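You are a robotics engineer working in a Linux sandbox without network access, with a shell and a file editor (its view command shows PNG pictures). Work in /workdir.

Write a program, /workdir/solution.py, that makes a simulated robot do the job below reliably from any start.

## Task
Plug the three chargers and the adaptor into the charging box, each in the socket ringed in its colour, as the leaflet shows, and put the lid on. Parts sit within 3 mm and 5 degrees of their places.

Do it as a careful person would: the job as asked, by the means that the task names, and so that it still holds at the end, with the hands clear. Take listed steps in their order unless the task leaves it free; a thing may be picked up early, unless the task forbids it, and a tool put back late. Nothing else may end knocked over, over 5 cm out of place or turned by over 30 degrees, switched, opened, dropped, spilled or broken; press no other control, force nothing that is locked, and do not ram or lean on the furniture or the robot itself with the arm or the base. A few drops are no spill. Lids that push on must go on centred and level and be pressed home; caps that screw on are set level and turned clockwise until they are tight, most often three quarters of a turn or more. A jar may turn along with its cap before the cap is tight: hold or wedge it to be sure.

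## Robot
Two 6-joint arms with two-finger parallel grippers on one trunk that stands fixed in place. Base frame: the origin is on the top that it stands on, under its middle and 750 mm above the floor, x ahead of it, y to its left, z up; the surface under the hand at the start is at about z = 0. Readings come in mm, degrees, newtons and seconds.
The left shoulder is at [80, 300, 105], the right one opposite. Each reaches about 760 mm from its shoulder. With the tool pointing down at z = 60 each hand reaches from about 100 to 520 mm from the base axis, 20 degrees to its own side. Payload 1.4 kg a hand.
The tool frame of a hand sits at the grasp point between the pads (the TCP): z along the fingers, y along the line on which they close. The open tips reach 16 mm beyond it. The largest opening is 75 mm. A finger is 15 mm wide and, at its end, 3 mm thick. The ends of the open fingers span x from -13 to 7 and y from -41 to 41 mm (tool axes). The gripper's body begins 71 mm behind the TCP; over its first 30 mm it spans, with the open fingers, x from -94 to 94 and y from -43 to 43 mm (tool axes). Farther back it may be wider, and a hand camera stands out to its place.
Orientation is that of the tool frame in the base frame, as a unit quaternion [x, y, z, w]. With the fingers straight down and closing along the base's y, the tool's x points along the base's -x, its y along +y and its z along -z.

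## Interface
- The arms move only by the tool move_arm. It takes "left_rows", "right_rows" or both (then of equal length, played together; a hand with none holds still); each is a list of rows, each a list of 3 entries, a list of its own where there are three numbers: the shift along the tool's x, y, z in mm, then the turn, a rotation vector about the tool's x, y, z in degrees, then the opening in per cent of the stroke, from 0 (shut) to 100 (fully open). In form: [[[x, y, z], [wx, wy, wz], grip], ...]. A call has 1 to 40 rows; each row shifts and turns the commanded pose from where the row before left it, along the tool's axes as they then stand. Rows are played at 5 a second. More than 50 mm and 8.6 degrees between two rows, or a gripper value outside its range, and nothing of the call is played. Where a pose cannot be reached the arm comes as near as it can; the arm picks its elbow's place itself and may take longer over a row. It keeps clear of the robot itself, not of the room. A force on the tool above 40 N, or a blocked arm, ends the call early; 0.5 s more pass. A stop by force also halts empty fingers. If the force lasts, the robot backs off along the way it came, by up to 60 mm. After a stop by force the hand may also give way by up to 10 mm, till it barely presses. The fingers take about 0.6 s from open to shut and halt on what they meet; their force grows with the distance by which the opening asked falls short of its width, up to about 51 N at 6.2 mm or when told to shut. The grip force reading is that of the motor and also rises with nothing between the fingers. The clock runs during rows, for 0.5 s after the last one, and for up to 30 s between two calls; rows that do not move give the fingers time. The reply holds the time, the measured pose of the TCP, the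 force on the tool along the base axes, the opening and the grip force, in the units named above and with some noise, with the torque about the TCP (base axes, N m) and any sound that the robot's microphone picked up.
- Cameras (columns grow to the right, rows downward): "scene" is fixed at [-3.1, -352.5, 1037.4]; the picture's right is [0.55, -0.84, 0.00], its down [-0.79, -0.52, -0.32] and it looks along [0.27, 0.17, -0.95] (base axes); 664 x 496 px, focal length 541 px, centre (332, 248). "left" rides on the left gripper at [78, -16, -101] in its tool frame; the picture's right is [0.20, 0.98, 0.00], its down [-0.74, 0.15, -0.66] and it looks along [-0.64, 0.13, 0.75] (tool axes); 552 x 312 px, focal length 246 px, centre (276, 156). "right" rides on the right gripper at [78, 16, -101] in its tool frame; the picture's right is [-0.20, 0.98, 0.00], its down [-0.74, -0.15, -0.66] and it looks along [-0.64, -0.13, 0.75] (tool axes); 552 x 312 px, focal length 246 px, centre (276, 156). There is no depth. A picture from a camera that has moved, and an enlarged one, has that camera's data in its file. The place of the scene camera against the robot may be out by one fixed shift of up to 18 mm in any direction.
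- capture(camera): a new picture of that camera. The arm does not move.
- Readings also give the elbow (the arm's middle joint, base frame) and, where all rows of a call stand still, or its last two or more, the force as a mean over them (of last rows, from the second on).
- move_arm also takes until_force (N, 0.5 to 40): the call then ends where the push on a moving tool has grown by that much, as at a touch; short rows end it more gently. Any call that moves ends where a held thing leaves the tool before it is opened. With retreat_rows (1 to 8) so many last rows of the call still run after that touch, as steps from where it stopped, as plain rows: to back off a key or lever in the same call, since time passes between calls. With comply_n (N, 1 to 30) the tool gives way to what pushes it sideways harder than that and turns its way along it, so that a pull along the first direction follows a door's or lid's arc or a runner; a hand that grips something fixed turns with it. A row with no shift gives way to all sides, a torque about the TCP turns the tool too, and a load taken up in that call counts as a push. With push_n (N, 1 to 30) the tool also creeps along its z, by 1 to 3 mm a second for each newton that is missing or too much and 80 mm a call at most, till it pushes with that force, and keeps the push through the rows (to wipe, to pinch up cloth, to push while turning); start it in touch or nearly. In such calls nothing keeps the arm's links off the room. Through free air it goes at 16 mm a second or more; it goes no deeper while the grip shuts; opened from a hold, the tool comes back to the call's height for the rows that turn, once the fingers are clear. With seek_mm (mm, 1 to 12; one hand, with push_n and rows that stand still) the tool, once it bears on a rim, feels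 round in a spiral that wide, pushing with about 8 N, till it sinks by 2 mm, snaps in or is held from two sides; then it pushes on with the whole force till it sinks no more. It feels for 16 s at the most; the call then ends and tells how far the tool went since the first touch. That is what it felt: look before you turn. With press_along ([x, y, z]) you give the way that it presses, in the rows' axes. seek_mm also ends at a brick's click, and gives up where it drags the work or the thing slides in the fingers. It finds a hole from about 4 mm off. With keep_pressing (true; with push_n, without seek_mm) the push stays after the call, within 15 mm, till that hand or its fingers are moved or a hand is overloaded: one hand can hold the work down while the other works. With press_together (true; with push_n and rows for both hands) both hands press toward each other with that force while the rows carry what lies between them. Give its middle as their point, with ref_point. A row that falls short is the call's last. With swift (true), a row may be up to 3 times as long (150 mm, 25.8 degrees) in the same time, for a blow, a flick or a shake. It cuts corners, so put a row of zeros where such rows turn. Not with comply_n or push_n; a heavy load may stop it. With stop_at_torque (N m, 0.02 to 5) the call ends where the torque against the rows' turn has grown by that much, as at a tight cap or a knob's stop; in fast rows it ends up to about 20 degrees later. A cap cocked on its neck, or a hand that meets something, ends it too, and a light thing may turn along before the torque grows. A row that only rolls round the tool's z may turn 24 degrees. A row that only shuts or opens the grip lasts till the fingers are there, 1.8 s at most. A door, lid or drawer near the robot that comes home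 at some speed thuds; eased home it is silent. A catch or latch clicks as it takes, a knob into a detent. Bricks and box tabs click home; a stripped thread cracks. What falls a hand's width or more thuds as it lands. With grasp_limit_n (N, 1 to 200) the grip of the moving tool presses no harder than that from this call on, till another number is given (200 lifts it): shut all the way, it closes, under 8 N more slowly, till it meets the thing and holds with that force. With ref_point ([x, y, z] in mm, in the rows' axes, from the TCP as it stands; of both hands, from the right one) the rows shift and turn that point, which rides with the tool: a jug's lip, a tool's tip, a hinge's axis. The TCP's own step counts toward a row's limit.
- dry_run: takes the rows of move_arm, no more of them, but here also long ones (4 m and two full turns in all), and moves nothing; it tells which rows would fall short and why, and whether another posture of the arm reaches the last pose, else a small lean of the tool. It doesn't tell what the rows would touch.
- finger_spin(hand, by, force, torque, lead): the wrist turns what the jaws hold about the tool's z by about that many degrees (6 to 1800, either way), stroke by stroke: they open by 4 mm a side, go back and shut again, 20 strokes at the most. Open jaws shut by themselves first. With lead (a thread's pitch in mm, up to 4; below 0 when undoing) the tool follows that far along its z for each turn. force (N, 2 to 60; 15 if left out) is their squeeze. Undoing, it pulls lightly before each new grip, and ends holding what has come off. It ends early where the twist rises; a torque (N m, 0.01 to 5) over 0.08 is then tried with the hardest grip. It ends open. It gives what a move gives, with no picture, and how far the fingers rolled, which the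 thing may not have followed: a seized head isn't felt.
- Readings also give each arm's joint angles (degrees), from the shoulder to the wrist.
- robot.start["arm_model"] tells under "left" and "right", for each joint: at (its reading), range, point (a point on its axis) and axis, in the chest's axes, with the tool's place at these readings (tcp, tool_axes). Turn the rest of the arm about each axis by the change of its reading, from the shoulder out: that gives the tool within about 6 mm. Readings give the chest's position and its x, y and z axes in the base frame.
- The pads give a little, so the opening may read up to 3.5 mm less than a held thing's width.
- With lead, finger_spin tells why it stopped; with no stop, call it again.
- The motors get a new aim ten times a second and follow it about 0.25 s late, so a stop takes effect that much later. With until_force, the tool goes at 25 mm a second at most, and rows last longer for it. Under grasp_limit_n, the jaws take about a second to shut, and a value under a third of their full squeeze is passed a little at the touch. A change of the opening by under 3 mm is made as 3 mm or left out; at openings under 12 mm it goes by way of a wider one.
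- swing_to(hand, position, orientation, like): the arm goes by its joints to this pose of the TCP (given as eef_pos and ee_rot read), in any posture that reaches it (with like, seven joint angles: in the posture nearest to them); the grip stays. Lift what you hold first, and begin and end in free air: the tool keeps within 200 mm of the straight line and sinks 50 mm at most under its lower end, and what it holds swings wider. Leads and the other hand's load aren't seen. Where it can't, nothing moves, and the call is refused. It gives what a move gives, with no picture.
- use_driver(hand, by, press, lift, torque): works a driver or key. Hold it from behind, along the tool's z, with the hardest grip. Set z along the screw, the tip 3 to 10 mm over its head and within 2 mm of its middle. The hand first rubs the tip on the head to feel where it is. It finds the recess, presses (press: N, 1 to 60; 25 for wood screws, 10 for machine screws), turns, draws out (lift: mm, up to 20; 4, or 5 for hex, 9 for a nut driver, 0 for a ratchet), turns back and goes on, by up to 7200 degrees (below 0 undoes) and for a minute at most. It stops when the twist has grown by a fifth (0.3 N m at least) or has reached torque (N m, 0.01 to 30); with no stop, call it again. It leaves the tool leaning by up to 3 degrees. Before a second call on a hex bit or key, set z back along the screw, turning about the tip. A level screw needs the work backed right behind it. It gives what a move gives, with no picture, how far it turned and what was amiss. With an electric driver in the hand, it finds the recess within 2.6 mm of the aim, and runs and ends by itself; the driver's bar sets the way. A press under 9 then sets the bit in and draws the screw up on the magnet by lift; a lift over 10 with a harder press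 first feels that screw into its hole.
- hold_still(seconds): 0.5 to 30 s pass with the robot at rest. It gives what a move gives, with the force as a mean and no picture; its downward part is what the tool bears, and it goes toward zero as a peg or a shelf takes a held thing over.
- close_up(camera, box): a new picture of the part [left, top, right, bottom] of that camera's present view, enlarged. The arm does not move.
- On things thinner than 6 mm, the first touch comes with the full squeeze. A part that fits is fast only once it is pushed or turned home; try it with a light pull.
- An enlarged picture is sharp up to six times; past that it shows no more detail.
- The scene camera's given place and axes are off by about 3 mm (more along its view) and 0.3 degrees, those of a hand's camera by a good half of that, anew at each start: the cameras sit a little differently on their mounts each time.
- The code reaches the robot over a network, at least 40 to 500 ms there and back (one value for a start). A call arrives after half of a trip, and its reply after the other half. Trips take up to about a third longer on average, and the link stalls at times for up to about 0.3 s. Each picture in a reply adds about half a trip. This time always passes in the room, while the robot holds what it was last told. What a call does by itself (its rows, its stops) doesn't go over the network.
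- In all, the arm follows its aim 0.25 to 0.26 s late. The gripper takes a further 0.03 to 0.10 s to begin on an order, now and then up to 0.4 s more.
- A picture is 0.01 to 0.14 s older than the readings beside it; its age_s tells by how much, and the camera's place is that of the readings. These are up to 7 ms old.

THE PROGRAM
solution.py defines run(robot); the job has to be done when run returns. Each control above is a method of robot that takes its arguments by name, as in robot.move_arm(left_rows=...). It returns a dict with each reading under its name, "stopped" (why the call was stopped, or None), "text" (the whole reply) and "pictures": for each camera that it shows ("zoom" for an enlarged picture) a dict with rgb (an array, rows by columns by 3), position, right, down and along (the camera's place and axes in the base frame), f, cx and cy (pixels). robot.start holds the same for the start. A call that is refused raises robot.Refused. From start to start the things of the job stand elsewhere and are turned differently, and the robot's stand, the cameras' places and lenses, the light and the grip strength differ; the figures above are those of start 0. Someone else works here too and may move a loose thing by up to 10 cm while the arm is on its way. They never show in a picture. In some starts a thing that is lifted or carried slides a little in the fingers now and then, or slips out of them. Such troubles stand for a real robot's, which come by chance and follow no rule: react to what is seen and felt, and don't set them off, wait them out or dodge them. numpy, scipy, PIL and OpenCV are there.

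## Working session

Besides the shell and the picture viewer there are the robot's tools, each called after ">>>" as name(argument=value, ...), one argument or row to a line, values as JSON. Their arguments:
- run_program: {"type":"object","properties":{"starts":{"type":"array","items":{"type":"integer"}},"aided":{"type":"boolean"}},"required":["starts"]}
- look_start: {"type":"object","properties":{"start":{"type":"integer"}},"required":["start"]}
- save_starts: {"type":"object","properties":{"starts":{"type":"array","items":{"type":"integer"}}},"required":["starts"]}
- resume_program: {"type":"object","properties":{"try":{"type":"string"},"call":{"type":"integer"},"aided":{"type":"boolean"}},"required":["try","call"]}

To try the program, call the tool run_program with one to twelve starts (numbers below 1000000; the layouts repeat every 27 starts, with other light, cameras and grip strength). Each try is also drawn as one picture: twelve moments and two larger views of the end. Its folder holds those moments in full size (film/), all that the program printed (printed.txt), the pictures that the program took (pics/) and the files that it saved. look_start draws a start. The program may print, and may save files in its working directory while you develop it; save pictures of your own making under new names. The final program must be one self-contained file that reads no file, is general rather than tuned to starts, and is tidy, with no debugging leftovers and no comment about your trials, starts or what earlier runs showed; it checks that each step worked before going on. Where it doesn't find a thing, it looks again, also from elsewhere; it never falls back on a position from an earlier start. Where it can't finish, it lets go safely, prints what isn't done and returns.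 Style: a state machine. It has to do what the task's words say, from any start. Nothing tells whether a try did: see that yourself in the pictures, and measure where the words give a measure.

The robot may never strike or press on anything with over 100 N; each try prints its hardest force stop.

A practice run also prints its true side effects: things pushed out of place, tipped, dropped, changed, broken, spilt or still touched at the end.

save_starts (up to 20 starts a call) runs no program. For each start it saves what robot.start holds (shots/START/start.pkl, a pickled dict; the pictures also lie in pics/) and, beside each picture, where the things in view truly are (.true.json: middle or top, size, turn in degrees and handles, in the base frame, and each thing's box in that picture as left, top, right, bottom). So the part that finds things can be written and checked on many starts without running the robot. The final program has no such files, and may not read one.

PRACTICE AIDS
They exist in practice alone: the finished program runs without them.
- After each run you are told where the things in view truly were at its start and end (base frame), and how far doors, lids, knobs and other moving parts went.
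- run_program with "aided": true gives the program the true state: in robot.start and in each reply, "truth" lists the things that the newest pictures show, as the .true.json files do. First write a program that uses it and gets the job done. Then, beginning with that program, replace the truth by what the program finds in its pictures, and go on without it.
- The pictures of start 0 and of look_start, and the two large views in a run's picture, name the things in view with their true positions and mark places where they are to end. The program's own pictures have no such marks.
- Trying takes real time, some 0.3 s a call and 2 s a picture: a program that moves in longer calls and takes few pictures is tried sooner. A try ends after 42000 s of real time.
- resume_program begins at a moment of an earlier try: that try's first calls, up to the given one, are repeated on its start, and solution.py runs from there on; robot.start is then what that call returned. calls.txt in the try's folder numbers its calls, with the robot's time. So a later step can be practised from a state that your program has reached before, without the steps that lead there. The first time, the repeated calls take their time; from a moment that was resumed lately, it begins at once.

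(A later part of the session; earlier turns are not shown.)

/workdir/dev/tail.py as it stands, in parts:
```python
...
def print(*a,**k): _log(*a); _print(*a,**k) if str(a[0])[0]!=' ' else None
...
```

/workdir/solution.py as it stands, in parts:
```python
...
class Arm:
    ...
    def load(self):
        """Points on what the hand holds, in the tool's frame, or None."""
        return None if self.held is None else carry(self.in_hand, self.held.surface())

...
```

```bash
cd /workdir && diff dev/clean_091.py solution.py; cat dev/verdict.py | head -60
```

```text
314a315
>         self.haunts = []  # places where a hand has had it
351,354c352,365
<         """Its pose with its body's middle over x, y, on a face of LIES or aslant on the edge of two."""
<         turned = turn("z", yaw) @ (LIES[face] if face in LIES else SLANTS[face])
<         height = floor + np.abs(turned[2, :3]) @ self.size / 2
<         return shift(x, y, height) @ turned @ pose(None, -self.middle)
---
>         """Its pose with its body's middle over x, y, on a face of LIES or in one of its slants."""
>         flat = isinstance(face, str)
>         turned = turn("z", yaw) @ (LIES[face] if flat else face) @ pose(None, -self.middle)
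>         bearing = self.solids(turned)[:1 if flat or floor == RAIL_TOP else None]  # pins may hang in a slot
>         return shift(x, y, floor - min(block.corners()[:, 2].min() for block in bearing)) @ turned
> 
>     def slants(self, angle):
>         """The turns in which it may come to rest on an edge, tipped off a face by an angle."""
>         weights = math.cos(math.radians(angle)), math.sin(math.radians(angle))
>         normals = [lie[2, :3] for lie in LIES.values()]
>         ups = {tuple(np.dot(weights, pair).round(6)) for pair in itertools.permutations(normals, 2)
>                if abs(np.dot(*pair)) < 0.5}
>         return [pose(Rotation.align_vectors([(0, 0, 1)], [up])[0].as_matrix())
>                 for up in sorted(ups) if not self.symmetric or 2 * up[0] + up[1] > 0]
362,363d372
< SLANTS = {(a, b): pose(Rotation.align_vectors([(0, 0, 1)], [LIES[a][2, :3] + LIES[b][2, :3]])[0].as_matrix())
<           for a, b in itertools.combinations(LIES, 2) if abs(LIES[a][2, :3] @ LIES[b][2, :3]) < 0.5}
581c590,591
<         self.robot, self.sounds = robot, ""
---
>         self.robot = robot
>         self.snapped = False  # whether the part in hand has been heard to snap in
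592c602
<         self.sounds += "".join(line for line in reply["text"].splitlines() if line.startswith("heard"))
---
>         self.snapped |= any(line.startswith("heard") and "snap" in line for line in reply["text"].splitlines())
1170a1181,1189
>     @staticmethod
>     def clash(fit):
>         """What a plug's fit loses where its pins would stick in the table, or its body in other things."""
>         body, *pins = fit.thing.solids(fit.pose)
>         buried = -min(pin.corners()[:, 2].min() for pin in pins)
>         core = carry(body.frame, np.array(list(itertools.product(np.linspace(-1, 1, 6), repeat=3))) * (body.half - 6))
>         inside = np.any([block.distance(core) < 1 for block in fit.others + FIXTURES], 0).mean()
>         return np.clip((buried - 7) / 80, 0, 0.15) + min(2 * inside, 0.25) * bool(fit.view.fingers)
> 
1182c1201
<             fit.merit += self.proof(fit)
---
>             fit.merit += self.proof(fit) - self.clash(fit)
1191,1194c1210,1212
<             unclear = self.FAINT / 2 < max(fit.merit for fit in fits) <= self.SURE
<             if unclear and plug.last_pose is not None and camera in self.world.arms:
<                 slants = [faces for faces in SLANTS if not plug.symmetric or faces[0] in ("back", "left")]
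<                 fits.append(self.best_rest(camera, view, plug, point, slants, height=5, tilt=9))
---
>             for angle in (45, 22.5) if plug.last_pose is not None and camera in self.world.arms else ():
>                 if 0 < max(fit.merit for fit in fits) <= self.SURE:
>                     fits.append(self.best_rest(camera, view, plug, point, plug.slants(angle), height=5, tilt=9))
1221c1239
<         free = self.world.table.within.copy()
---
>         free = self.world.table.within & (self.world.astray(thing, GRID) < STRAY)
1231c1249,1251
<                 fit.merit -= np.clip((self.world.astray(thing, (x, y)) - 300) / 400, 0, 0.2)
---
>                 seen = carry(fit.pose, thing.middle)
>                 fit.merit -= self.world.astray(thing, seen) / 400
>                 fit.merit -= 0.15 * any(np.linalg.norm((seen - place)[:2]) < 35 for place in thing.not_at)
1267a1288
> STRAY = 110.0  # what lies farther than this beyond a plug's likely places is something else
1310,1311c1331,1334
<     def astray(self, thing, place):
<         """How far a place lies from the box, the holder and where a thing was last."""
---
>     def astray(self, thing, places):
>         """How far places lie beyond where a plug is to be expected: near its haunts, else round box and holder."""
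>         if not isinstance(thing, Plug):
>             return 0.0
1313c1336,1338
<         return min((np.linalg.norm(where[:2, 3] - place) for where in poses), default=0.0)
---
>         marks, reach = (thing.haunts, 160) if thing.haunts else ([where[:3, 3] for where in poses], 300)
>         distance = np.min([np.linalg.norm(places[..., :2] - mark[:2], axis=-1) for mark in marks], 0)
>         return np.maximum(distance - reach, 0)
1715,1716c1740,1741
<     def look_at(self, arm, targets, distances, near=None, clutter=CLUTTER, anew=False):
<         """Bring the hand's camera over some points, anew from elsewhere; returns whether there was room for it."""
---
>     def look_at(self, arm, targets, distances, near=None, clutter=CLUTTER, tried=()):
>         """Bring the hand's camera over some points, not where it was tried; returns whether there was room for it."""
1722,1723c1747,1749
<         eyes = (arm.tool(q) @ arm.mount() - arm.tool() @ arm.mount())[:, :3, 3]
<         self.travel(arm, q[np.argmin(costs + 5 * anew * (np.linalg.norm(eyes, axis=1) < 90))])
---
>         for eye in tried:
>             costs += 5 * (np.linalg.norm((arm.tool(q) @ arm.mount())[:, :3, 3] - eye, axis=1) < 90)
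>         self.travel(arm, q[np.argmin(costs)])
1839a1866
>         worth *= np.any([(world.astray(thing, GRID) < STRAY) & (worth > 0) for thing in self.missing()], 0)
1967c1994
<         """Look at the part from close by, from a second place if the first tells too little."""
---
>         """Look at the part from close by, from other places if the first tells too little."""
1972,1973c1999,2001
<         for anew in (False, True):
<             if (self.inspect_lid if part is self.world.lid else self.inspect_plug)(near, anew):
---
>         tried = []
>         for _ in range(4 if part.haunts else 2):
>             if (self.inspect_lid if part is self.world.lid else self.inspect_plug)(near, tried):
1977a2006
>             tried.append(self.eyes.camera_pose(arm.side)[:3, 3])
1981c2010
<     def inspect_lid(self, near, anew):
---
>     def inspect_lid(self, near, tried):
1984c2013
<         if not any(self.look_at(self.arm, handle, far, near, anew=anew) for far in ((240, 290), (170, 200))):
---
>         if not any(self.look_at(self.arm, handle, far, near, tried=tried) for far in ((240, 290), (170, 200))):
1990c2019
<     def inspect_plug(self, near, anew):
---
>     def inspect_plug(self, near, tried):
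1995c2024
<         if not self.look_at(arm, targets, (160, 190, 230), near, 10, anew):
---
>         if not self.look_at(arm, targets, (160, 190, 230), near, 10, tried):
2042c2071
<         arm.held, part.merit, self.setbacks_before_hold = part, 1.0, self.setbacks
---
>         arm.held, part.merit, self.setbacks_before_hold, self.link.snapped = part, 1.0, self.setbacks, False
2050a2080
>         part.haunts.append(carry(arm.tool() @ before, part.middle))
2169d2198
<             self.link.sounds = ""
2185c2214
<         while "snap" not in self.link.sounds and arm.push() < hardest - 2 and force < most:
---
>         while not self.link.snapped and arm.push() < hardest - 2 and force < most:
2200c2229
<         """See that the plug stands in its socket, all the way down."""
---
>         """See that the plug has snapped in and stands in its socket, all the way down."""
2203,2204c2232
<         snapped = "snap" in self.link.sounds
<         fit = self.eyes.track(self.arm.side, plug, (0.5, 0.5, 4 if snapped else 8), 1.0)
---
>         fit = self.eyes.track(self.arm.side, plug, (0.5, 0.5, 4 if self.link.snapped else 8), 1.0)
2208c2236
<         if proud > (4.0 if snapped else 1.5):
---
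>         if proud > 4.0 or not self.link.snapped:
2231d2258
<         self.link.sounds = ""
2259d2285
<         self.link.sounds = ""
2299c2325
<         self.world.shunned, self.setbacks = [], 0
---
>         self.world.shunned, self.setbacks, self.link.snapped = [], 0, False
import sys,glob,re; sys.path.insert(0,'/workdir/dev')
from snap import *
Z={'blue charger':(88,42),'black charger':(36,46),'pink charger':(-16,44),'grey adaptor':(-84,43),'charging box lid':(0,94)}
for d in sorted(sum([glob.glob(f'/workdir/runs/{a}*') for a in sys.argv[1:]],[])):
    fs=sorted(glob.glob(d+'/snap_*.bin'),key=lambda f:int(f.split('snap_')[1].split('_')[0]))
    if not fs: continue
    j=load(fs[-1]); t=j.truth; b=np.array(t['charging box']['centre']); out=''
    for n,(y,z) in Z.items():
        e=np.array(t[n]['centre'])-[b[0],b[1]+y,z]; out+=f" {n.split()[0][:4]}{'' if np.abs(e).max()<1.5 else e.round().astype(int).tolist()}"
    if not __import__("os").path.exists(d+"/log.txt"): print(d,"NO LOG"); continue
    log=open(d+'/log.txt').read()
    F=[np.linalg.norm(np.array(x.split(),float)) for x in re.findall(r'move \{[^}]*\} \[([^\]]*)\]',log)]
    print(d.split('/')[-1],out,'| waiting',len(j.waiting),'setbacks',log.count('SETBACK'),'press_top',log.count('== press_top'),'takes',log.count('== take'),f'maxF {max(F+[0]):.0f}','EXC'*('Traceback' in log))
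```

>>> run_program(
  starts=[486,487,488,489,490,491,492,493,494,495,496,497],
)

```text
start 486: the program ran to its end; ended at 705 s after 431 calls; force stops 0; side effects: none; picture: runs/098_start486/film.png
truly, at the start (base frame, mm): blue charger middle [458.0, -412.0, 35.0], turned 169.0 degrees; black charger middle [404.0, -156.0, 17.0], turned -29.0 degrees; pink charger middle [121.0, -169.0, 14.0], turned -29.0 degrees; grey adaptor middle [263.0, -419.0, 25.0], turned -22.0 degrees; charging box lid middle [234.0, 124.0, 18.0], turned 11.0 degrees; camera body middle [337.0, 334.0, 18.0], turned -78.0 degrees; battery cover middle [350.0, 250.0, 8.0], turned -105.0 degrees; charger holder middle [344.0, -391.0, 14.0], turned -101.0 degrees; charging box cord middle [543.0, -348.0, 21.0]; camera battery middle [230.0, 260.0, 14.0], turned -15.0 degrees; steel thumb nut middle [225.0, 350.0, 8.0], turned 90.0 degrees; charging box middle [270.0, -120.0, 41.0], turned -90.0 degrees; leaflet middle [559.0, 490.0, 133.0], turned -90.0 degrees; leaflet middle [594.0, -55.0, 133.0], turned -91.0 degrees; charging box plug middle [687.0, -420.0, 160.0], turned -90.0 degrees; wrist cuff middle [235.0, 640.0, 44.0], turned -82.0 degrees
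truly, at the end (base frame, mm): blue charger middle [270.0, -32.0, 42.0], turned -90.0 degrees; black charger middle [270.0, -84.0, 46.0], turned 90.0 degrees; pink charger middle [270.0, -136.0, 44.0], turned 90.0 degrees; charging box lid middle [270.0, -120.0, 94.0], turned 90.0 degrees; charger holder middle [343.0, -395.0, 14.0], turned -102.0 degrees; steel thumb nut middle [225.0, 350.0, 8.0], turned 90.0 degrees; wrist cuff middle [235.0, 640.0, 44.0], turned -82.0 degrees; camera body middle [337.0, 334.0, 18.0], turned -78.0 degrees; camera battery middle [230.0, 260.0, 14.0], turned -15.0 degrees; charging box middle [270.0, -120.0, 41.0], turned -90.0 degrees; battery cover middle [350.0, 250.0, 8.0], turned -105.0 degrees; camera bracket middle [356.0, 688.0, 9.0], turned -96.0 degrees; charging box cord middle [543.0, -348.0, 21.0]; leaflet middle [559.0, 490.0, 133.0], turned -90.0 degrees; charging box plug middle [687.0, -420.0, 160.0], turned -90.0 degrees

start 487: the program ran to its end; ended at 736 s after 411 calls; force stops 0; side effects: none; picture: runs/098_start487/film.png
truly, at the start (base frame, mm): blue charger middle [458.0, -254.0, 35.0], turned -174.0 degrees; black charger middle [141.0, 32.0, 17.0], turned 17.0 degrees; pink charger middle [149.0, -67.0, 14.0], turned 107.0 degrees; grey adaptor middle [381.0, 46.0, 20.0], turned -68.0 degrees; charging box lid middle [338.0, 211.0, 18.0], turned 178.0 degrees; battery cover middle [350.0, 350.0, 8.0], turned -105.0 degrees; charger holder middle [343.0, -267.0, 14.0], turned -84.0 degrees; camera body middle [337.0, 434.0, 18.0], turned -78.0 degrees; charging box cord middle [543.0, -248.0, 21.0]; charging box plug middle [687.0, -320.0, 160.0], turned -90.0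 degrees; charging box middle [270.0, -20.0, 41.0], turned -90.0 degrees; leaflet middle [598.0, 35.0, 133.0], turned -89.0 degrees; leaflet middle [559.0, 590.0, 133.0], turned -90.0 degrees
truly, at the end (base frame, mm): charging box lid middle [270.0, -20.0, 94.0], turned 90.0 degrees; steel thumb nut middle [225.0, 450.0, 8.0], turned 90.0 degrees; camera battery middle [230.0, 360.0, 14.0], turned -15.0 degrees; charger holder middle [342.0, -266.0, 14.0], turned -84.0 degrees; camera body middle [337.0, 434.0, 18.0], turned -78.0 degrees; battery cover middle [350.0, 350.0, 8.0], turned -105.0 degrees; charging box cord middle [543.0, -248.0, 21.0]; charging box middle [270.0, -20.0, 41.0], turned -90.0 degrees; leaflet middle [559.0, 590.0, 133.0], turned -90.0 degrees; charging box plug middle [687.0, -320.0, 160.0], turned -90.0 degrees

start 488: the program ran to its end; ended at 780 s after 509 calls; force stops 0; side effects: none; picture: runs/098_start488/film.png
truly, at the start (base frame, mm): blue charger middle [277.0, -638.0, 13.0], turned 63.0 degrees; black charger middle [156.0, -498.0, 17.0], turned -98.0 degrees; pink charger middle [1.0, -572.0, 14.0], turned -163.0 degrees; grey adaptor middle [354.0, -307.0, 20.0], turned -57.0 degrees; charging box lid middle [257.0, -83.0, 18.0], turned -7.0 degrees; leaflet middle [510.0, 290.0, 133.0], turned -90.0 degrees; leaflet middle [544.0, -280.0, 133.0], turned -90.0 degrees; charging box middle [220.0, -320.0, 41.0], turned -90.0 degrees; camera body middle [287.0, 134.0, 18.0], turned -78.0 degrees; camera bracket middle [306.0, 488.0, 9.0], turned -96.0 degrees; battery cover middle [300.0, 50.0, 8.0], turned -105.0 degrees; steel thumb nut middle [175.0, 150.0, 8.0], turned 90.0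 degrees; charging box cord middle [493.0, -548.0, 21.0]; charger holder middle [264.0, -553.0, 14.0], turned -90.0 degrees; camera battery middle [180.0, 60.0, 14.0], turned -15.0 degrees
truly, at the end (base frame, mm): charging box lid middle [220.0, -319.0, 94.0], turned -90.0 degrees; charging box middle [220.0, -320.0, 41.0], turned -90.0 degrees; camera bracket middle [306.0, 488.0, 9.0], turned -96.0 degrees; charger holder middle [265.0, -556.0, 14.0], turned -91.0 degrees; leaflet middle [544.0, -280.0, 133.0], turned -90.0 degrees; steel thumb nut middle [175.0, 150.0, 8.0], turned 90.0 degrees; charging box cord middle [493.0, -548.0, 21.0]; leaflet middle [510.0, 290.0, 133.0], turned -90.0 degrees; camera body middle [287.0, 134.0, 18.0], turned -78.0 degrees; camera battery middle [180.0, 60.0, 14.0], turned -15.0 degrees; battery cover middle [300.0, 50.0, 8.0], turned -105.0 degrees

start 489: the program ran to its end; ended at 964 s after 552 calls; force stops 0; side effects: none; picture: runs/098_start489/film.png
truly, at the start (base frame, mm): blue charger middle [430.0, 115.0, 13.0], turned 88.0 degrees; black charger middle [242.0, -283.0, 17.0], turned -171.0 degrees; pink charger middle [127.0, 18.0, 14.0], turned 114.0 degrees; grey adaptor middle [160.0, -203.0, 23.0], turned 24.0 degrees; charging box lid middle [268.0, 319.0, 18.0], turned 12.0 degrees; battery cover middle [350.0, 450.0, 8.0], turned -105.0 degrees; charger holder middle [320.0, -155.0, 14.0], turned -90.0 degrees; charging box cord middle [543.0, -148.0, 21.0]; leaflet middle [590.0, 136.0, 133.0], turned -87.0 degrees; charging box middle [270.0, 80.0, 41.0], turned -90.0 degrees; camera body middle [337.0, 534.0, 18.0], turned -78.0 degrees; charging box plug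 middle [687.0, -220.0, 160.0], turned -90.0 degrees; steel thumb nut middle [225.0, 550.0, 8.0], turned 90.0 degrees; leaflet middle [559.0, 690.0, 133.0], turned -90.0 degrees
truly, at the end (base frame, mm): charging box lid middle [269.0, 81.0, 94.0], turned -90.0 degrees; camera battery middle [230.0, 460.0, 14.0], turned -15.0 degrees; steel thumb nut middle [225.0, 550.0, 8.0], turned 90.0 degrees; battery cover middle [350.0, 450.0, 8.0], turned -105.0 degrees; camera body middle [337.0, 534.0, 18.0], turned -78.0 degrees; charger holder middle [321.0, -153.0, 14.0], turned -90.0 degrees; charging box cord middle [543.0, -148.0, 21.0]; charging box middle [270.0, 80.0, 41.0], turned -90.0 degrees; leaflet middle [559.0, 690.0, 133.0], turned -90.0 degrees

start 490: the program ran to its end; ended at 742 s after 446 calls; force stops 0; side effects: none; picture: runs/098_start490/film.png
truly, at the start (base frame, mm): blue charger middle [148.0, 36.0, 13.0], turned 31.0 degrees; black charger middle [129.0, -114.0, 17.0], turned 25.0 degrees; pink charger middle [448.0, 135.0, 14.0], turned -17.0 degrees; grey adaptor middle [268.0, -272.0, 20.0], turned 173.0 degrees; charging box lid middle [294.0, 307.0, 18.0], turned -5.0 degrees; charger holder middle [320.0, -155.0, 14.0], turned -90.0 degrees; battery cover middle [350.0, 450.0, 8.0], turned -105.0 degrees; charging box cord middle [543.0, -148.0, 21.0]; leaflet middle [596.0, 163.0, 133.0], turned -92.0 degrees; charging box middle [270.0, 80.0, 41.0], turned -90.0 degrees; camera body middle [337.0, 534.0, 18.0], turned -78.0 degrees; steel thumb nut middle [225.0, 550.0, 8.0], turned 90.0 degrees; leaflet middle [559.0, 690.0, 133.0], turned -90.0 degrees
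truly, at the end (base frame, mm): blue charger middle [270.0, 168.0, 42.0], turned -90.0 degrees; charging box lid middle [270.0, 80.0, 94.0], turned -90.0 degrees; camera battery middle [230.0, 460.0, 14.0], turned -15.0 degrees; steel thumb nut middle [225.0, 550.0, 8.0], turned 90.0 degrees; battery cover middle [350.0, 450.0, 8.0], turned -105.0 degrees; camera body middle [337.0, 534.0, 18.0], turned -78.0 degrees; charger holder middle [320.0, -153.0, 14.0], turned -90.0 degrees; charging box cord middle [543.0, -148.0, 21.0]; charging box middle [270.0, 80.0, 41.0], turned -90.0 degrees; leaflet middle [559.0, 690.0, 133.0], turned -90.0 degrees

start 491: the program ran to its end; ended at 885 s after 490 calls; force stops 0; side effects: none; picture: runs/098_start491/film.png
truly, at the start (base frame, mm): blue charger middle [333.0, -147.0, 35.0], turned 171.0 degrees; pink charger middle [268.0, -136.0, 37.0], turned 171.0 degrees; grey adaptor middle [440.0, 69.0, 20.0], turned -49.0 degrees; charging box lid middle [293.0, 330.0, 18.0], turned -171.0 degrees; battery cover middle [350.0, 450.0, 8.0], turned -105.0 degrees; charging box cord middle [543.0, -148.0, 21.0]; camera battery middle [230.0, 460.0, 14.0], turned -15.0 degrees; leaflet middle [594.0, 120.0, 133.0], turned -90.0 degrees; charging box middle [270.0, 80.0, 41.0], turned -90.0 degrees; camera body middle [337.0, 534.0, 18.0], turned -78.0 degrees; charger holder middle [218.0, -128.0, 14.0], turned -99.0 degrees; charging box plug middle [687.0, -220.0, 160.0], turned -90.0 degrees; leaflet middle [559.0, 690.0, 133.0], turned -90.0 degrees
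truly, at the end (base frame, mm): grey adaptor middle [270.0, -4.0, 43.0], turned 90.0 degrees; charging box lid middle [270.0, 80.0, 94.0], turned 90.0 degrees; camera battery middle [230.0, 460.0, 14.0], turned -15.0 degrees; steel thumb nut middle [225.0, 550.0, 8.0], turned 90.0 degrees; battery cover middle [350.0, 450.0, 8.0], turned -105.0 degrees; camera body middle [337.0, 534.0, 18.0], turned -78.0 degrees; charger holder middle [218.0, -129.0, 14.0], turned -99.0 degrees; charging box cord middle [543.0, -148.0, 21.0]; wrist cuff middle [235.0, 840.0, 44.0], turned -82.0 degrees; charging box middle [270.0, 80.0, 41.0], turned -90.0 degrees; leaflet middle [559.0, 690.0, 133.0], turned -90.0 degrees

start 492: the program ran to its end; ended at 908 s after 440 calls; force stops 0; side effects: none; picture: runs/098_start492/film.png
truly, at the start (base frame, mm): blue charger middle [87.0, -126.0, 13.0], turned 46.0 degrees; black charger middle [416.0, 168.0, 17.0], turned -13.0 degrees; pink charger middle [407.0, -3.0, 14.0], turned 151.0 degrees; grey adaptor middle [235.0, -277.0, 20.0], turned 101.0 degrees; charging box lid middle [331.0, 326.0, 18.0], turned -10.0 degrees; battery cover middle [350.0, 450.0, 8.0], turned -105.0 degrees; charger holder middle [320.0, -155.0, 14.0], turned -90.0 degrees; charging box cord middle [543.0, -148.0, 21.0]; leaflet middle [589.0, 130.0, 133.0], turned -88.0 degrees; camera battery middle [230.0, 460.0, 14.0], turned -15.0 degrees; charging box middle [270.0, 80.0, 41.0], turned -90.0 degrees; camera body middle [337.0, 534.0, 18.0], turned -78.0 degrees; charging box plug middle [687.0, -220.0, 160.0], turned -90.0 degrees; steel thumb nut middle [225.0, 550.0, 8.0], turned 90.0 degrees; leaflet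 middle [559.0, 690.0, 133.0], turned -90.0 degrees
truly, at the end (base frame, mm): charging box lid middle [270.0, 80.0, 94.0], turned -90.0 degrees; camera battery middle [230.0, 460.0, 14.0], turned -15.0 degrees; battery cover middle [350.0, 450.0, 8.0], turned -105.0 degrees; camera body middle [337.0, 534.0, 18.0], turned -78.0 degrees; charger holder middle [320.0, -154.0, 14.0], turned -90.0 degrees; charging box cord middle [543.0, -148.0, 21.0]; charging box middle [270.0, 80.0, 41.0], turned -90.0 degrees; leaflet middle [559.0, 690.0, 133.0], turned -90.0 degrees

start 493: the program ran to its end; ended at 1274 s after 636 calls; force stops 0; side effects: none; picture: runs/098_start493/film.png
truly, at the start (base frame, mm): blue charger middle [140.0, -28.0, 13.0], turned 34.0 degrees; black charger middle [201.0, -213.0, 17.0], turned 5.0 degrees; pink charger middle [166.0, 163.0, 14.0], turned -25.0 degrees; grey adaptor middle [321.0, -265.0, 20.0], turned 86.0 degrees; charging box lid middle [267.0, 318.0, 18.0], turned -8.0 degrees; battery cover middle [350.0, 450.0, 8.0], turned -105.0 degrees; charger holder middle [320.0, -155.0, 14.0], turned -90.0 degrees; charging box cord middle [543.0, -148.0, 21.0]; leaflet middle [583.0, 110.0, 133.0], turned -90.0 degrees; charging box middle [270.0, 80.0, 41.0], turned -90.0 degrees; camera body middle [337.0, 534.0, 18.0], turned -78.0 degrees; charging box plug middle [687.0, -220.0, 160.0], turned -90.0 degrees; leaflet middle [559.0, 690.0, 133.0], turned -90.0 degrees
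truly, at the end (base frame, mm): blue charger middle [270.0, 168.0, 42.0], turned -90.0 degrees; charging box lid middle [270.0, 80.0, 94.0], turned -90.0 degrees; camera battery middle [230.0, 460.0, 14.0], turned -15.0 degrees; steel thumb nut middle [225.0, 550.0, 8.0], turned 90.0 degrees; battery cover middle [350.0, 450.0, 8.0], turned -105.0 degrees; camera body middle [337.0, 534.0, 18.0], turned -78.0 degrees; charger holder middle [320.0, -149.0, 14.0], turned -92.0 degrees; charging box cord middle [543.0, -148.0, 21.0]; charging box middle [270.0, 80.0, 41.0], turned -90.0 degrees; leaflet middle [559.0, 690.0, 133.0], turned -90.0 degrees

start 494: the program ran to its end; ended at 1054 s after 662 calls; force stops 0; side effects: none; picture: runs/098_start494/film.png
truly, at the start (base frame, mm): blue charger middle [409.0, -161.0, 13.0], turned 0.0 degrees; black charger middle [393.0, -442.0, 17.0], turned -68.0 degrees; pink charger middle [146.0, -245.0, 14.0], turned 59.0 degrees; grey adaptor middle [201.0, -463.0, 20.0], turned -35.0 degrees; charging box lid middle [264.0, 123.0, 18.0], turned 7.0 degrees; camera body middle [337.0, 334.0, 18.0], turned -78.0 degrees; battery cover middle [350.0, 250.0, 8.0], turned -105.0 degrees; charger holder middle [320.0, -355.0, 14.0], turned -90.0 degrees; charging box cord middle [543.0, -348.0, 21.0]; camera battery middle [230.0, 260.0, 14.0], turned -15.0 degrees; steel thumb nut middle [225.0, 350.0, 8.0], turned 90.0 degrees; charging box middle [270.0, -120.0, 41.0], turned -90.0 degrees; leaflet middle [559.0, 490.0, 133.0], turned -90.0 degrees; leaflet middle [596.0, -100.0, 133.0], turned -90.0 degrees; charging box plug middle [687.0, -420.0, 160.0], turned -90.0 degrees
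truly, at the end (base frame, mm): charging box lid middle [269.0, -121.0, 94.0], turned 90.0 degrees; charger holder middle [320.0, -356.0, 14.0], turned -90.0 degrees; steel thumb nut middle [225.0, 350.0, 8.0], turned 90.0 degrees; camera body middle [337.0, 334.0, 18.0], turned -78.0 degrees; camera battery middle [230.0, 260.0, 14.0], turned -15.0 degrees; charging box middle [270.0, -120.0, 41.0], turned -90.0 degrees; battery cover middle [350.0, 250.0, 8.0], turned -105.0 degrees; charging box cord middle [543.0, -348.0, 21.0]; leaflet middle [559.0, 490.0, 133.0], turned -90.0 degrees; charging box plug middle [687.0, -420.0, 160.0], turned -90.0 degrees; leaflet middle [596.0, -100.0, 133.0], turned -90.0 degrees

start 495: the program ran to its end; ended at 761 s after 480 calls; force stops 0; side effects: none; picture: runs/098_start495/film.png
truly, at the start (base frame, mm): blue charger middle [388.0, -202.0, 13.0], turned 91.0 degrees; black charger middle [425.0, -405.0, 17.0], turned 129.0 degrees; pink charger middle [385.0, -327.0, 14.0], turned -96.0 degrees; grey adaptor middle [48.0, -496.0, 20.0], turned 81.0 degrees; charging box lid middle [338.0, -68.0, 18.0], turned -6.0 degrees; leaflet middle [559.0, 290.0, 133.0], turned -90.0 degrees; charging box middle [270.0, -320.0, 41.0], turned -90.0 degrees; leaflet middle [596.0, -273.0, 133.0], turned -90.0 degrees; camera body middle [337.0, 134.0, 18.0], turned -78.0 degrees; camera bracket middle [356.0, 488.0, 9.0], turned -96.0 degrees; steel thumb nut middle [225.0, 150.0, 8.0], turned 90.0 degrees; battery cover middle [350.0, 50.0, 8.0], turned -105.0 degrees; charger holder middle [320.0, -555.0, 14.0], turned -90.0 degrees; camera battery middle [230.0, 60.0, 14.0], turned -15.0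 degrees; charging box cord middle [543.0, -548.0, 21.0]
truly, at the end (base frame, mm): charging box lid middle [269.0, -321.0, 94.0], turned 90.0 degrees; charging box middle [270.0, -320.0, 41.0], turned -90.0 degrees; camera bracket middle [356.0, 488.0, 9.0], turned -96.0 degrees; charger holder middle [320.0, -551.0, 14.0], turned -89.0 degrees; steel thumb nut middle [225.0, 150.0, 8.0], turned 90.0 degrees; leaflet middle [596.0, -273.0, 133.0], turned -90.0 degrees; camera body middle [337.0, 134.0, 18.0], turned -78.0 degrees; charging box cord middle [543.0, -548.0, 21.0]; leaflet middle [559.0, 290.0, 133.0], turned -90.0 degrees; camera battery middle [230.0, 60.0, 14.0], turned -15.0 degrees

start 496: the program ran to its end; ended at 946 s after 488 calls; force stops 0; side effects: none; picture: runs/098_start496/film.png
truly, at the start (base frame, mm): blue charger middle [380.0, 144.0, 13.0], turned 141.0 degrees; black charger middle [104.0, 124.0, 17.0], turned 45.0 degrees; pink charger middle [355.0, -263.0, 14.0], turned -171.0 degrees; grey adaptor middle [404.0, -5.0, 20.0], turned -25.0 degrees; charging box lid middle [308.0, 290.0, 18.0], turned -1.0 degrees; battery cover middle [350.0, 450.0, 8.0], turned -105.0 degrees; charger holder middle [320.0, -155.0, 14.0], turned -90.0 degrees; charging box cord middle [543.0, -148.0, 21.0]; leaflet middle [603.0, 160.0, 133.0], turned -90.0 degrees; charging box middle [270.0, 80.0, 41.0], turned -90.0 degrees; camera body middle [337.0, 534.0, 18.0], turned -78.0 degrees; charging box plug middle [687.0, -220.0, 160.0], turned -90.0 degrees; leaflet middle [559.0, 690.0, 133.0], turned -90.0 degrees
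truly, at the end (base frame, mm): blue charger middle [270.0, 168.0, 42.0], turned -90.0 degrees; charging box lid middle [270.0, 80.0, 94.0], turned -90.0 degrees; camera battery middle [230.0, 460.0, 14.0], turned -15.0 degrees; battery cover middle [350.0, 450.0, 8.0], turned -105.0 degrees; camera body middle [337.0, 534.0, 18.0], turned -78.0 degrees; charger holder middle [320.0, -152.0, 14.0], turned -90.0 degrees; charging box cord middle [543.0, -148.0, 21.0]; charging box middle [270.0, 80.0, 41.0], turned -90.0 degrees; leaflet middle [559.0, 690.0, 133.0], turned -90.0 degrees

start 497: the program ran to its end; ended at 1008 s after 570 calls; force stops 0; side effects: none; picture: runs/098_start497/film.png
truly, at the start (base frame, mm): blue charger middle [384.0, -186.0, 13.0], turned 141.0 degrees; black charger middle [121.0, -133.0, 17.0], turned -146.0 degrees; pink charger middle [408.0, -108.0, 14.0], turned 135.0 degrees; grey adaptor middle [310.0, -452.0, 20.0], turned -98.0 degrees; charging box lid middle [246.0, 111.0, 18.0], turned -9.0 degrees; camera body middle [337.0, 334.0, 18.0], turned -78.0 degrees; battery cover middle [350.0, 250.0, 8.0], turned -105.0 degrees; charger holder middle [320.0, -355.0, 14.0], turned -90.0 degrees; charging box cord middle [543.0, -348.0, 21.0]; camera battery middle [230.0, 260.0, 14.0], turned -15.0 degrees; steel thumb nut middle [225.0, 350.0, 8.0], turned 90.0 degrees; charging box middle [270.0, -120.0, 41.0], turned -90.0 degrees; leaflet middle [559.0, 490.0, 133.0], turned -90.0 degrees; charging box plug middle [687.0, -420.0, 160.0], turned -90.0 degrees; leaflet middle [578.0, -42.0, 133.0], turned -92.0 degrees
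truly, at the end (base frame, mm): charging box lid middle [270.0, -120.0, 94.0], turned 90.0 degrees; charger holder middle [320.0, -351.0, 14.0], turned -90.0 degrees; steel thumb nut middle [225.0, 350.0, 8.0], turned 90.0 degrees; camera body middle [337.0, 334.0, 18.0], turned -78.0 degrees; camera battery middle [230.0, 260.0, 14.0], turned -15.0 degrees; charging box middle [270.0, -120.0, 41.0], turned -90.0 degrees; battery cover middle [350.0, 250.0, 8.0], turned -105.0 degrees; camera bracket middle [356.0, 688.0, 9.0], turned -96.0 degrees; charging box cord middle [543.0, -348.0, 21.0]; leaflet middle [559.0, 490.0, 133.0], turned -90.0 degrees; charging box plug middle [687.0, -420.0, 160.0], turned -90.0 degrees
```

```bash
cd /workdir && cmp solution.py dev/clean_098.py && echo same && for d in runs/098_*; do echo "$d printed: [$(cat $d/printed.txt | head -5 | tr '\n' '|')] pics $(ls $d/pics/*.png | wc -l) scenes $(ls $d/pics/*_scene.png | wc -l)"; done; cat dev/prelid.py; cat dev/mont.py; head -5 runs/098_start486/calls.txt
```

```text
same
runs/098_start486 printed: [] pics 129 scenes 5
runs/098_start487 printed: [] pics 117 scenes 4
runs/098_start488 printed: [] pics 145 scenes 4
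runs/098_start489 printed: [] pics 148 scenes 5
runs/098_start490 printed: [] pics 129 scenes 4
runs/098_start491 printed: [] pics 160 scenes 6
runs/098_start492 printed: [] pics 121 scenes 4
runs/098_start493 printed: [] pics 180 scenes 7
runs/098_start494 printed: [] pics 196 scenes 8
runs/098_start495 printed: [] pics 143 scenes 5
runs/098_start496 printed: [] pics 139 scenes 5
runs/098_start497 printed: [] pics 154 scenes 7
import sys,glob,os,re
out=[]
for d in sorted(glob.glob(f'runs/{sys.argv[1]}_*')):
    L=[l.split() for l in open(d+'/calls.txt') if l.strip() and l.split()[0].isdigit()]
    dry=[i for i,l in enumerate(L) if l[3]=='dry_run']
    pics=[i for i,l in enumerate(L) if l[3] in('capture','close_up')]
    k=next(i for i in pics if i>dry[-4])
    files=sorted(f for f in glob.glob(d+'/pics/*.png') if not os.path.basename(f).startswith('000'))
    print(d,L[k][0],len(L),len(pics),len(files),file=sys.stderr)
    out.append(files[pics.index(k)])
print(' '.join(out))
import sys,cv2,numpy as np
out=sys.argv[1]; ncol=int(sys.argv[2]); sc=float(sys.argv[3]); fs=sys.argv[4:]
ims=[cv2.imread(f) for f in fs]
h=max(i.shape[0] for i in ims); w=max(i.shape[1] for i in ims)
cells=[]
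for f,i in zip(fs,ims):
    c=np.zeros((h,w,3),np.uint8); c[:i.shape[0],:i.shape[1]]=i
    c=cv2.resize(c,None,fx=sc,fy=sc,interpolation=cv2.INTER_AREA if sc<1 else cv2.INTER_CUBIC)
    cv2.putText(c,f.split('/')[-1][:-4],(4,14),0,0.5,(0,0,255),1); cells.append(c)
while len(cells)%ncol: cells.append(np.zeros_like(cells[0]))
cv2.imwrite(out,np.vstack([np.hstack(cells[i:i+ncol]) for i in range(0,len(cells),ncol)]))
1 0.1 s capture
2 0.5 s capture
3 2.1 s close_up
4 3.2 s close_up
5 3.9 s close_up
```

```bash
cd /workdir && cat > dev/lastopen.py <<'E'
import sys,glob,os,json
for d in sorted(glob.glob(f'runs/{sys.argv[1]}_*')):
    fs=sorted(glob.glob(d+'/pics/*.png'))
    row=[]
    for f in fs:
        j=f[:-4]+'.json'
        z=json.load(open(j)).get('position',[0,0,0])[2] if os.path.exists(j) else (1000 if 'scene' in f else 0)
        if z>600: row.append(os.path.basename(f)[:-4].replace('_zoom','z').replace('_scene','S'))
    print(d[-3:],len(fs),' '.join(row[-22:]))
E
python3 dev/lastopen.py 098; cat runs/098_start486/pics/003_zoom.json 2>/dev/null | head -c 400; sed -n 2290,2401p solution.py
```

```text
486 129 005z 006z 007z 008z 009z 011z 012z 013z 014z 015z 016z 018z 022S 396z 399z 402z 418S 419z 426z 429z 432z 477z
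487 117 000S 001S 002S 003z 004z 005z 006z 007z 009z 010z 011z 012z 014z 015z 016z 020S 410z 413z 417z 460z
488 145 006z 007z 008z 009z 011z 012z 013z 014z 015z 017z 018z 019z 023S 024z 025z 026z 501z 504z 507z 551z 554z 557z
489 148 000S 001S 002S 003z 004z 005z 006z 007z 009z 010z 011z 012z 013z 018S 310S 311z 552z 555z 559z 603z
490 129 000S 001S 002S 003z 004z 005z 006z 007z 009z 010z 011z 012z 016S 447z 450z 453z 493z
491 160 026z 027z 028z 030z 034S 035z 036z 037z 038z 039z 041z 045S 046z 047z 048z 049z 050z 052z 490z 494z 497z 541z
492 121 000S 001S 002S 003z 004z 005z 006z 008z 009z 010z 011z 013z 017S 438z 442z 445z 491z
493 180 010z 011z 013z 017S 216S 217z 218z 219z 220z 221z 222z 313S 314z 315z 604z 607z 610z 637S 644z 647z 650z 694z
494 196 020z 025S 026z 027z 028z 032S 033z 129S 130z 603S 604z 605z 606z 607z 608z 609z 612S 613z 665z 668z 671z 714z
495 143 004z 005z 006z 007z 008z 010z 011z 012z 013z 015z 019S 020z 021z 022z 026S 027z 028z 029z 479z 482z 486z 527z
496 139 001S 002S 003z 004z 005z 006z 007z 009z 010z 011z 012z 014z 015z 019S 185S 186z 187z 188z 492z 495z 498z 539z
497 154 018z 020z 021z 022z 023z 027S 028z 029z 030z 034S 035z 207S 208z 239S 240z 241z 242z 243z 549z 552z 556z 620z
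{"position": [-65.8, -293.0, 1038.2], "right": [0.3603, -0.9328, 0.0], "down": [-0.8771, -0.3388, -0.3405], "along": [0.3177, 0.1227, -0.9402], "f": 1778.8, "cx": 408.4, "cy": 261.6, "age_s": 0.098}            arm.settle(self.hand_for(where, min(top, 25)), 1.5, 2, 8)
            self.check_hold()
            arm.settle(self.hand_for(where, LID_LIP + 5), 0.6, 4, 5)
            arm.line(self.hand_for(where, 2), 3, until_force=10)
            arm.line(self.hand_for(where, 0), 3, until_force=10)
            self.rock(reach)
            aside, height, _ = self.lid_miss(arm.tool() @ arm.in_hand)
            if np.linalg.norm(aside) < 4 and height < 1.5:
                break
            if reach < 9:
                self.lift(arm, 20)
        self.bear_down(arm.in_hand[:3, 3], 20)
        self.let_go(8, 30)
        return self.check_lid

    def check_lid(self):
        """See that the lid lies level, and that the scene camera has it centred on where it had the open box."""
        lid = self.part
        fit = self.eyes.track(self.arm.side, lid, (2, 2, 2.5), (1.5, 0.8, 0.8))
        self.box_sighted = False
        if not fit.made_out():
            self.lose(lid, "is not on the box")
        lid.pose = fit.pose
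        aside, height, highest = self.lid_miss(lid.pose)
        if self.open_box is not None:
            seat = shift(z=height) @ self.open_box @ self.seat
            if (seen := self.overlook(lid, seat, (6, 6, 0.5), 0.6)) is not None:
                self.sight_errors[self.arm.side] += (seen - seat)[:2, 3] - aside
                aside = (seen - seat)[:2, 3]
        if np.linalg.norm(aside) > 3.5 or height > 1.3 or highest > 4.5:
            raise Setback("the lid does not lie centred and flat on the box")
        return self.next_part

    def next_part(self):
        self.waiting.pop(0)
        self.world.shunned, self.setbacks, self.link.snapped = [], 0, False
        return self.choose

    # ------------------------------------------------------------ setbacks and the end

    def count_setback(self, what, weight=1.0):
        """Count a try that is made again without a new beginning."""
        self.setbacks += weight
        if self.setbacks >= self.PATIENCE:
            raise Setback(what)

    def recover(self, setback):
        """The state that follows a setback."""
        self.inspected_by = None
        if isinstance(setback, Blocked):
            self.world.table.keep_off = min(self.world.table.keep_off + 15, 60)
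        if self.setbacks < self.PATIENCE:
            self.setbacks += 1
            return self.withdraw
        print(f"Giving up: {setback}.")
        return self.last_resorts.pop(0)

    def withdraw(self):
        """Get the hands clear of whatever they were at."""
        for arm in self.arms.values():
            arm.relax()
            if arm.held is None and arm.opening == 0:
                arm.set_opening(arm.width() + 9)
            self.lift(arm, max(0, 130 - arm.tool()[2, 3]))
            if arm.held is not None:
                self.check_hold()
        if self.attempt is not None:
            self.world.shunned.append((self.arm, self.attempt, 1.5))
        self.attempt = None
        return self.choose

    def put_back(self):
        """Return what is in the hand to where it was taken."""
        arm = self.arm
        self.withdraw()
        if arm and arm.held:
            self.setbacks_before_hold = self.setbacks
            arm.gripped = arm.in_hand = arm.as_taken
            self.hover(self.hand_for(arm.held.pose), 50)
            arm.settle(self.hand_for(arm.held.pose, 32), 1.5, 2)
        return self.lay_down

    def lay_down(self):
        """Lower what is in the hand onto whatever lies under it, and let go."""
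        arm = self.arm
        if arm and arm.held:
            lowest = arm.held.corners(arm.tool() @ arm.in_hand)[:, 2].min()
            goal = shift(z=-lowest - 5) @ arm.tool()
            for force in (6, 4):  # the first stop may be due to the joints' friction
                arm.line(goal, 4, until_force=force)
            self.let_go(4.5, 60)
        return self.choose if self.setbacks < self.PATIENCE else self.finish

    def finish(self):
        for arm in self.arms.values():
            self.park(arm)
        return self.report

    def report(self):
        if self.waiting:
            print("Not done: " + ", ".join(f"the {part.name} part" for part in self.waiting) + ".")
        return None


def run(robot):
    job = Job(robot)
    state = job.begin
    while state:
        try:
            state = state()
        except Setback as setback:
            state = job.recover(setback)
```

```bash
cd /workdir && r=runs/098_start && python3 dev/mont.py view/o098a.png 3 0.75 ${r}486/pics/432_zoom.png ${r}487/pics/417_zoom.png ${r}488/pics/507_zoom.png ${r}489/pics/559_zoom.png ${r}490/pics/453_zoom.png ${r}491/pics/497_zoom.png && python3 dev/mont.py view/o098b.png 3 0.75 ${r}492/pics/445_zoom.png ${r}493/pics/650_zoom.png ${r}494/pics/671_zoom.png ${r}495/pics/486_zoom.png ${r}496/pics/498_zoom.png ${r}497/pics/556_zoom.png
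```

```text
(no output)
```

View /workdir/view/o098a.png

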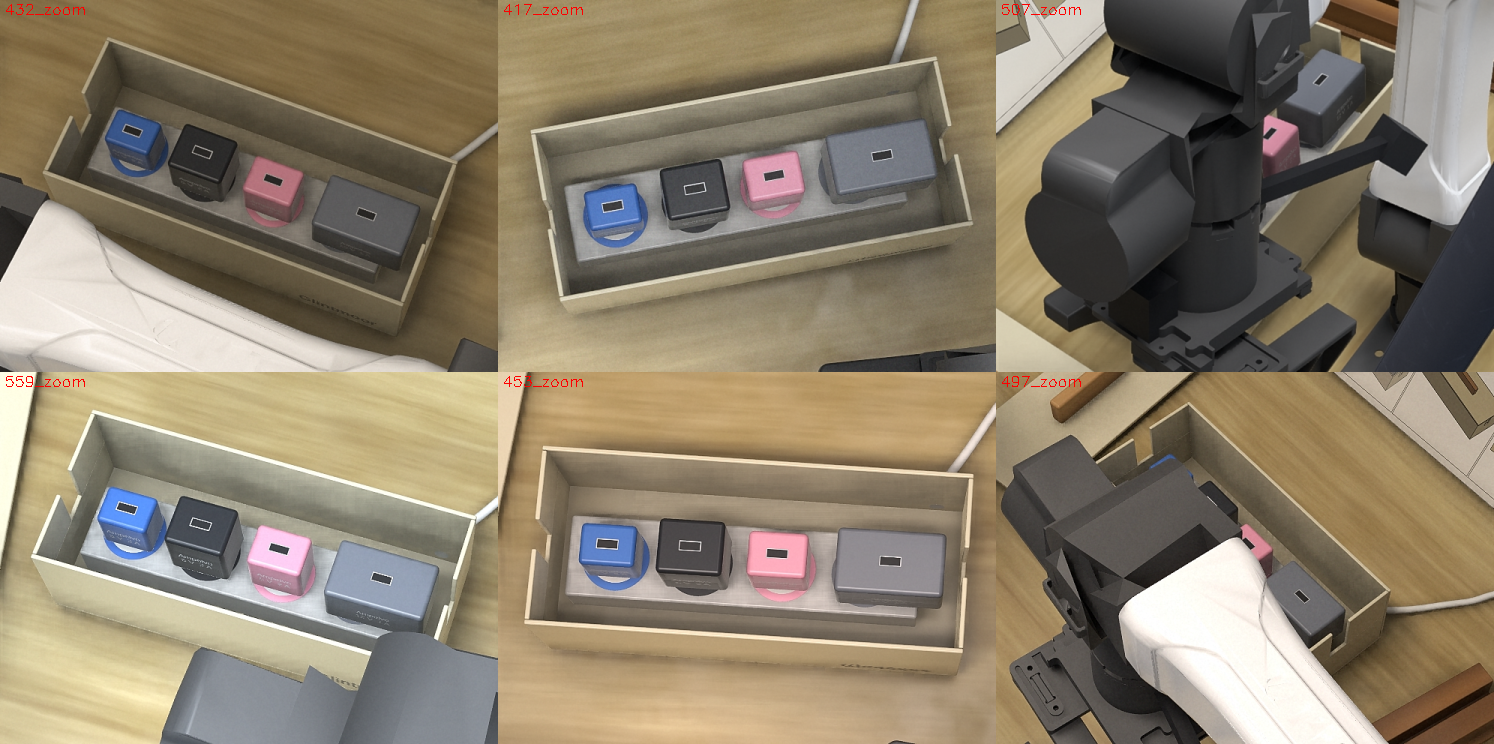

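View /workdir/view/o098b.png

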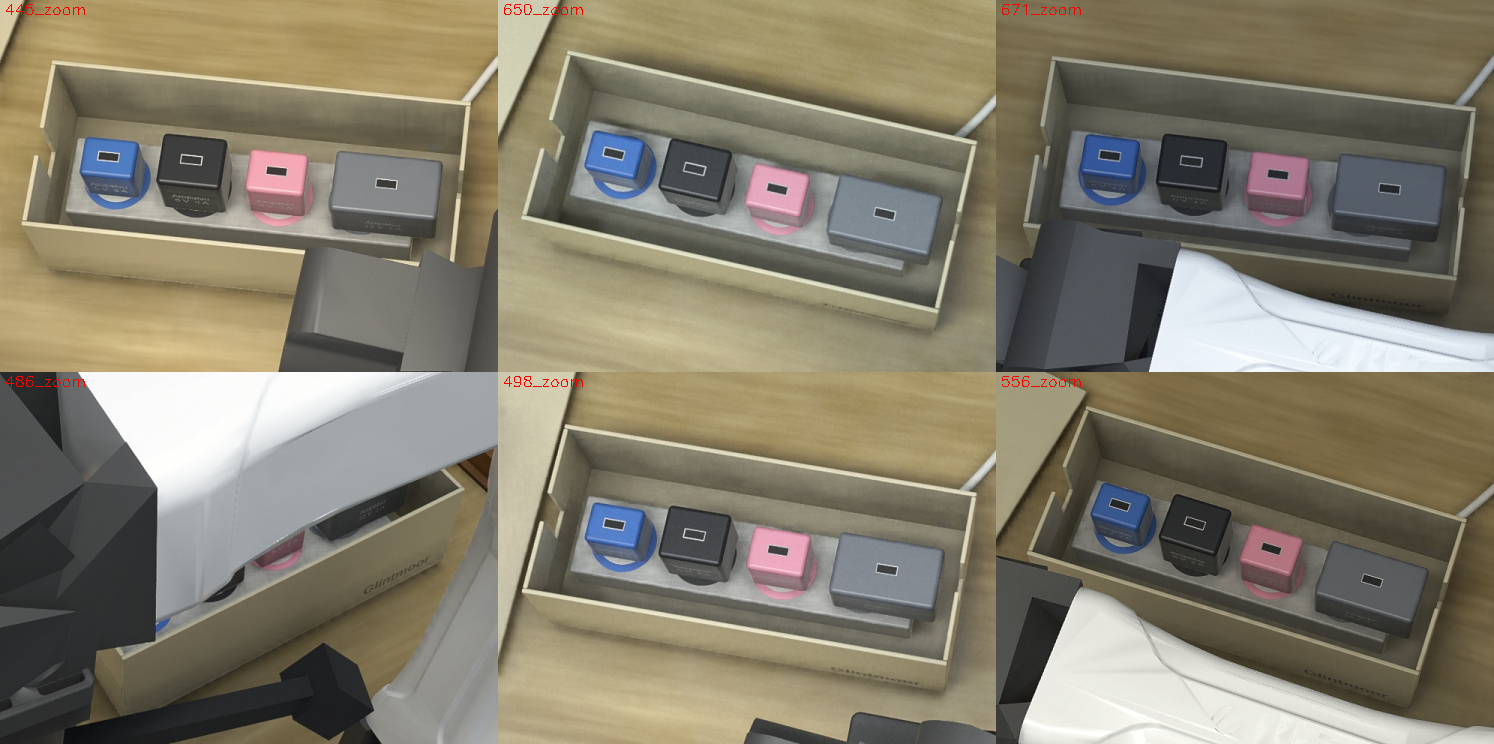

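```bash
cd /workdir && r=runs/098_start; for s in 488:495:512 491:484:502 495:473:491; do IFS=: read n a b <<<"$s"; echo $n $(ls ${r}$n/pics/*.png | xargs -n1 basename | awk -F_ -v a=$a -v b=$b '$1+0>=a && $1+0<=b'); done
for s in 486:404:424 489:296:314 493:204:226 493:300:318 493:615:642 494:118:133 494:590:616 496:172:192 497:195:212 497:228:246; do IFS=: read n a b <<<"$s"; echo $n $(ls ${r}$n/pics/*.png | xargs -n1 basename | awk -F_ -v a=$a -v b=$b '$1+0>=a && $1+0<=b' | sed 's/.png//'); done
```

```text
488 496_right.png 497_zoom.png 501_zoom.png 504_zoom.png 507_zoom.png
491 486_zoom.png 490_zoom.png 494_zoom.png 497_zoom.png 502_zoom.png
495 475_zoom.png 479_zoom.png 482_zoom.png 486_zoom.png 490_zoom.png
486 407_zoom 411_zoom 418_scene 419_zoom 422_zoom
489 299_zoom 303_zoom 310_scene 311_zoom 314_zoom
493 216_scene 217_zoom 218_zoom 219_zoom 220_zoom 221_zoom 222_zoom 226_right
493 300_zoom 313_scene 314_zoom 315_zoom
493 616_zoom 619_zoom 622_left 625_left 637_scene 640_zoom
494 129_scene 130_zoom
494 603_scene 604_zoom 605_zoom 606_zoom 607_zoom 608_zoom 609_zoom 612_scene 613_zoom
496 172_zoom 177_zoom 185_scene 186_zoom 187_zoom 188_zoom 192_zoom
497 207_scene 208_zoom 211_zoom
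497 239_scene 240_zoom 241_zoom 242_zoom 243_zoom
```

```bash
cd /workdir && r=runs/098_start; for n in 488 491 495; do ls ${r}$n/pics/*.png | xargs -n1 basename | sed 's/.png//' | tail -22 | tr '\n' ' '; echo; done; python3 dev/prelid.py 098 2>/dev/null | tr ' ' '\n' | grep -E '488|491|495'
```

```text
467_zoom 470_zoom 475_zoom 477_zoom 480_zoom 483_zoom 493_zoom 496_right 497_zoom 501_zoom 504_zoom 507_zoom 513_zoom 516_zoom 522_right 527_right 530_right 533_right 548_zoom 551_zoom 554_zoom 557_zoom 
446_zoom 450_zoom 455_zoom 457_zoom 460_zoom 463_zoom 465_zoom 470_zoom 474_zoom 483_zoom 486_zoom 490_zoom 494_zoom 497_zoom 502_zoom 505_zoom 510_left 515_zoom 518_zoom 521_zoom 537_zoom 541_zoom 
432_zoom 437_zoom 441_zoom 446_zoom 449_zoom 452_zoom 456_zoom 459_zoom 463_zoom 472_zoom 475_zoom 479_zoom 482_zoom 486_zoom 490_zoom 493_zoom 496_right 500_right 503_zoom 506_zoom 524_zoom 527_zoom 
runs/098_start488/pics/501_zoom.png
runs/098_start491/pics/490_zoom.png
runs/098_start495/pics/479_zoom.png
```

```bash
cd /workdir && r=runs/098_start; python3 dev/mont.py view/o098c.png 4 0.56 ${r}488/pics/{493_zoom,496_right,497_zoom,513_zoom}.png ${r}491/pics/{483_zoom,486_zoom,502_zoom,505_zoom}.png ${r}495/pics/{472_zoom,475_zoom,490_zoom,493_zoom}.png
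```

```text
(no output)
```

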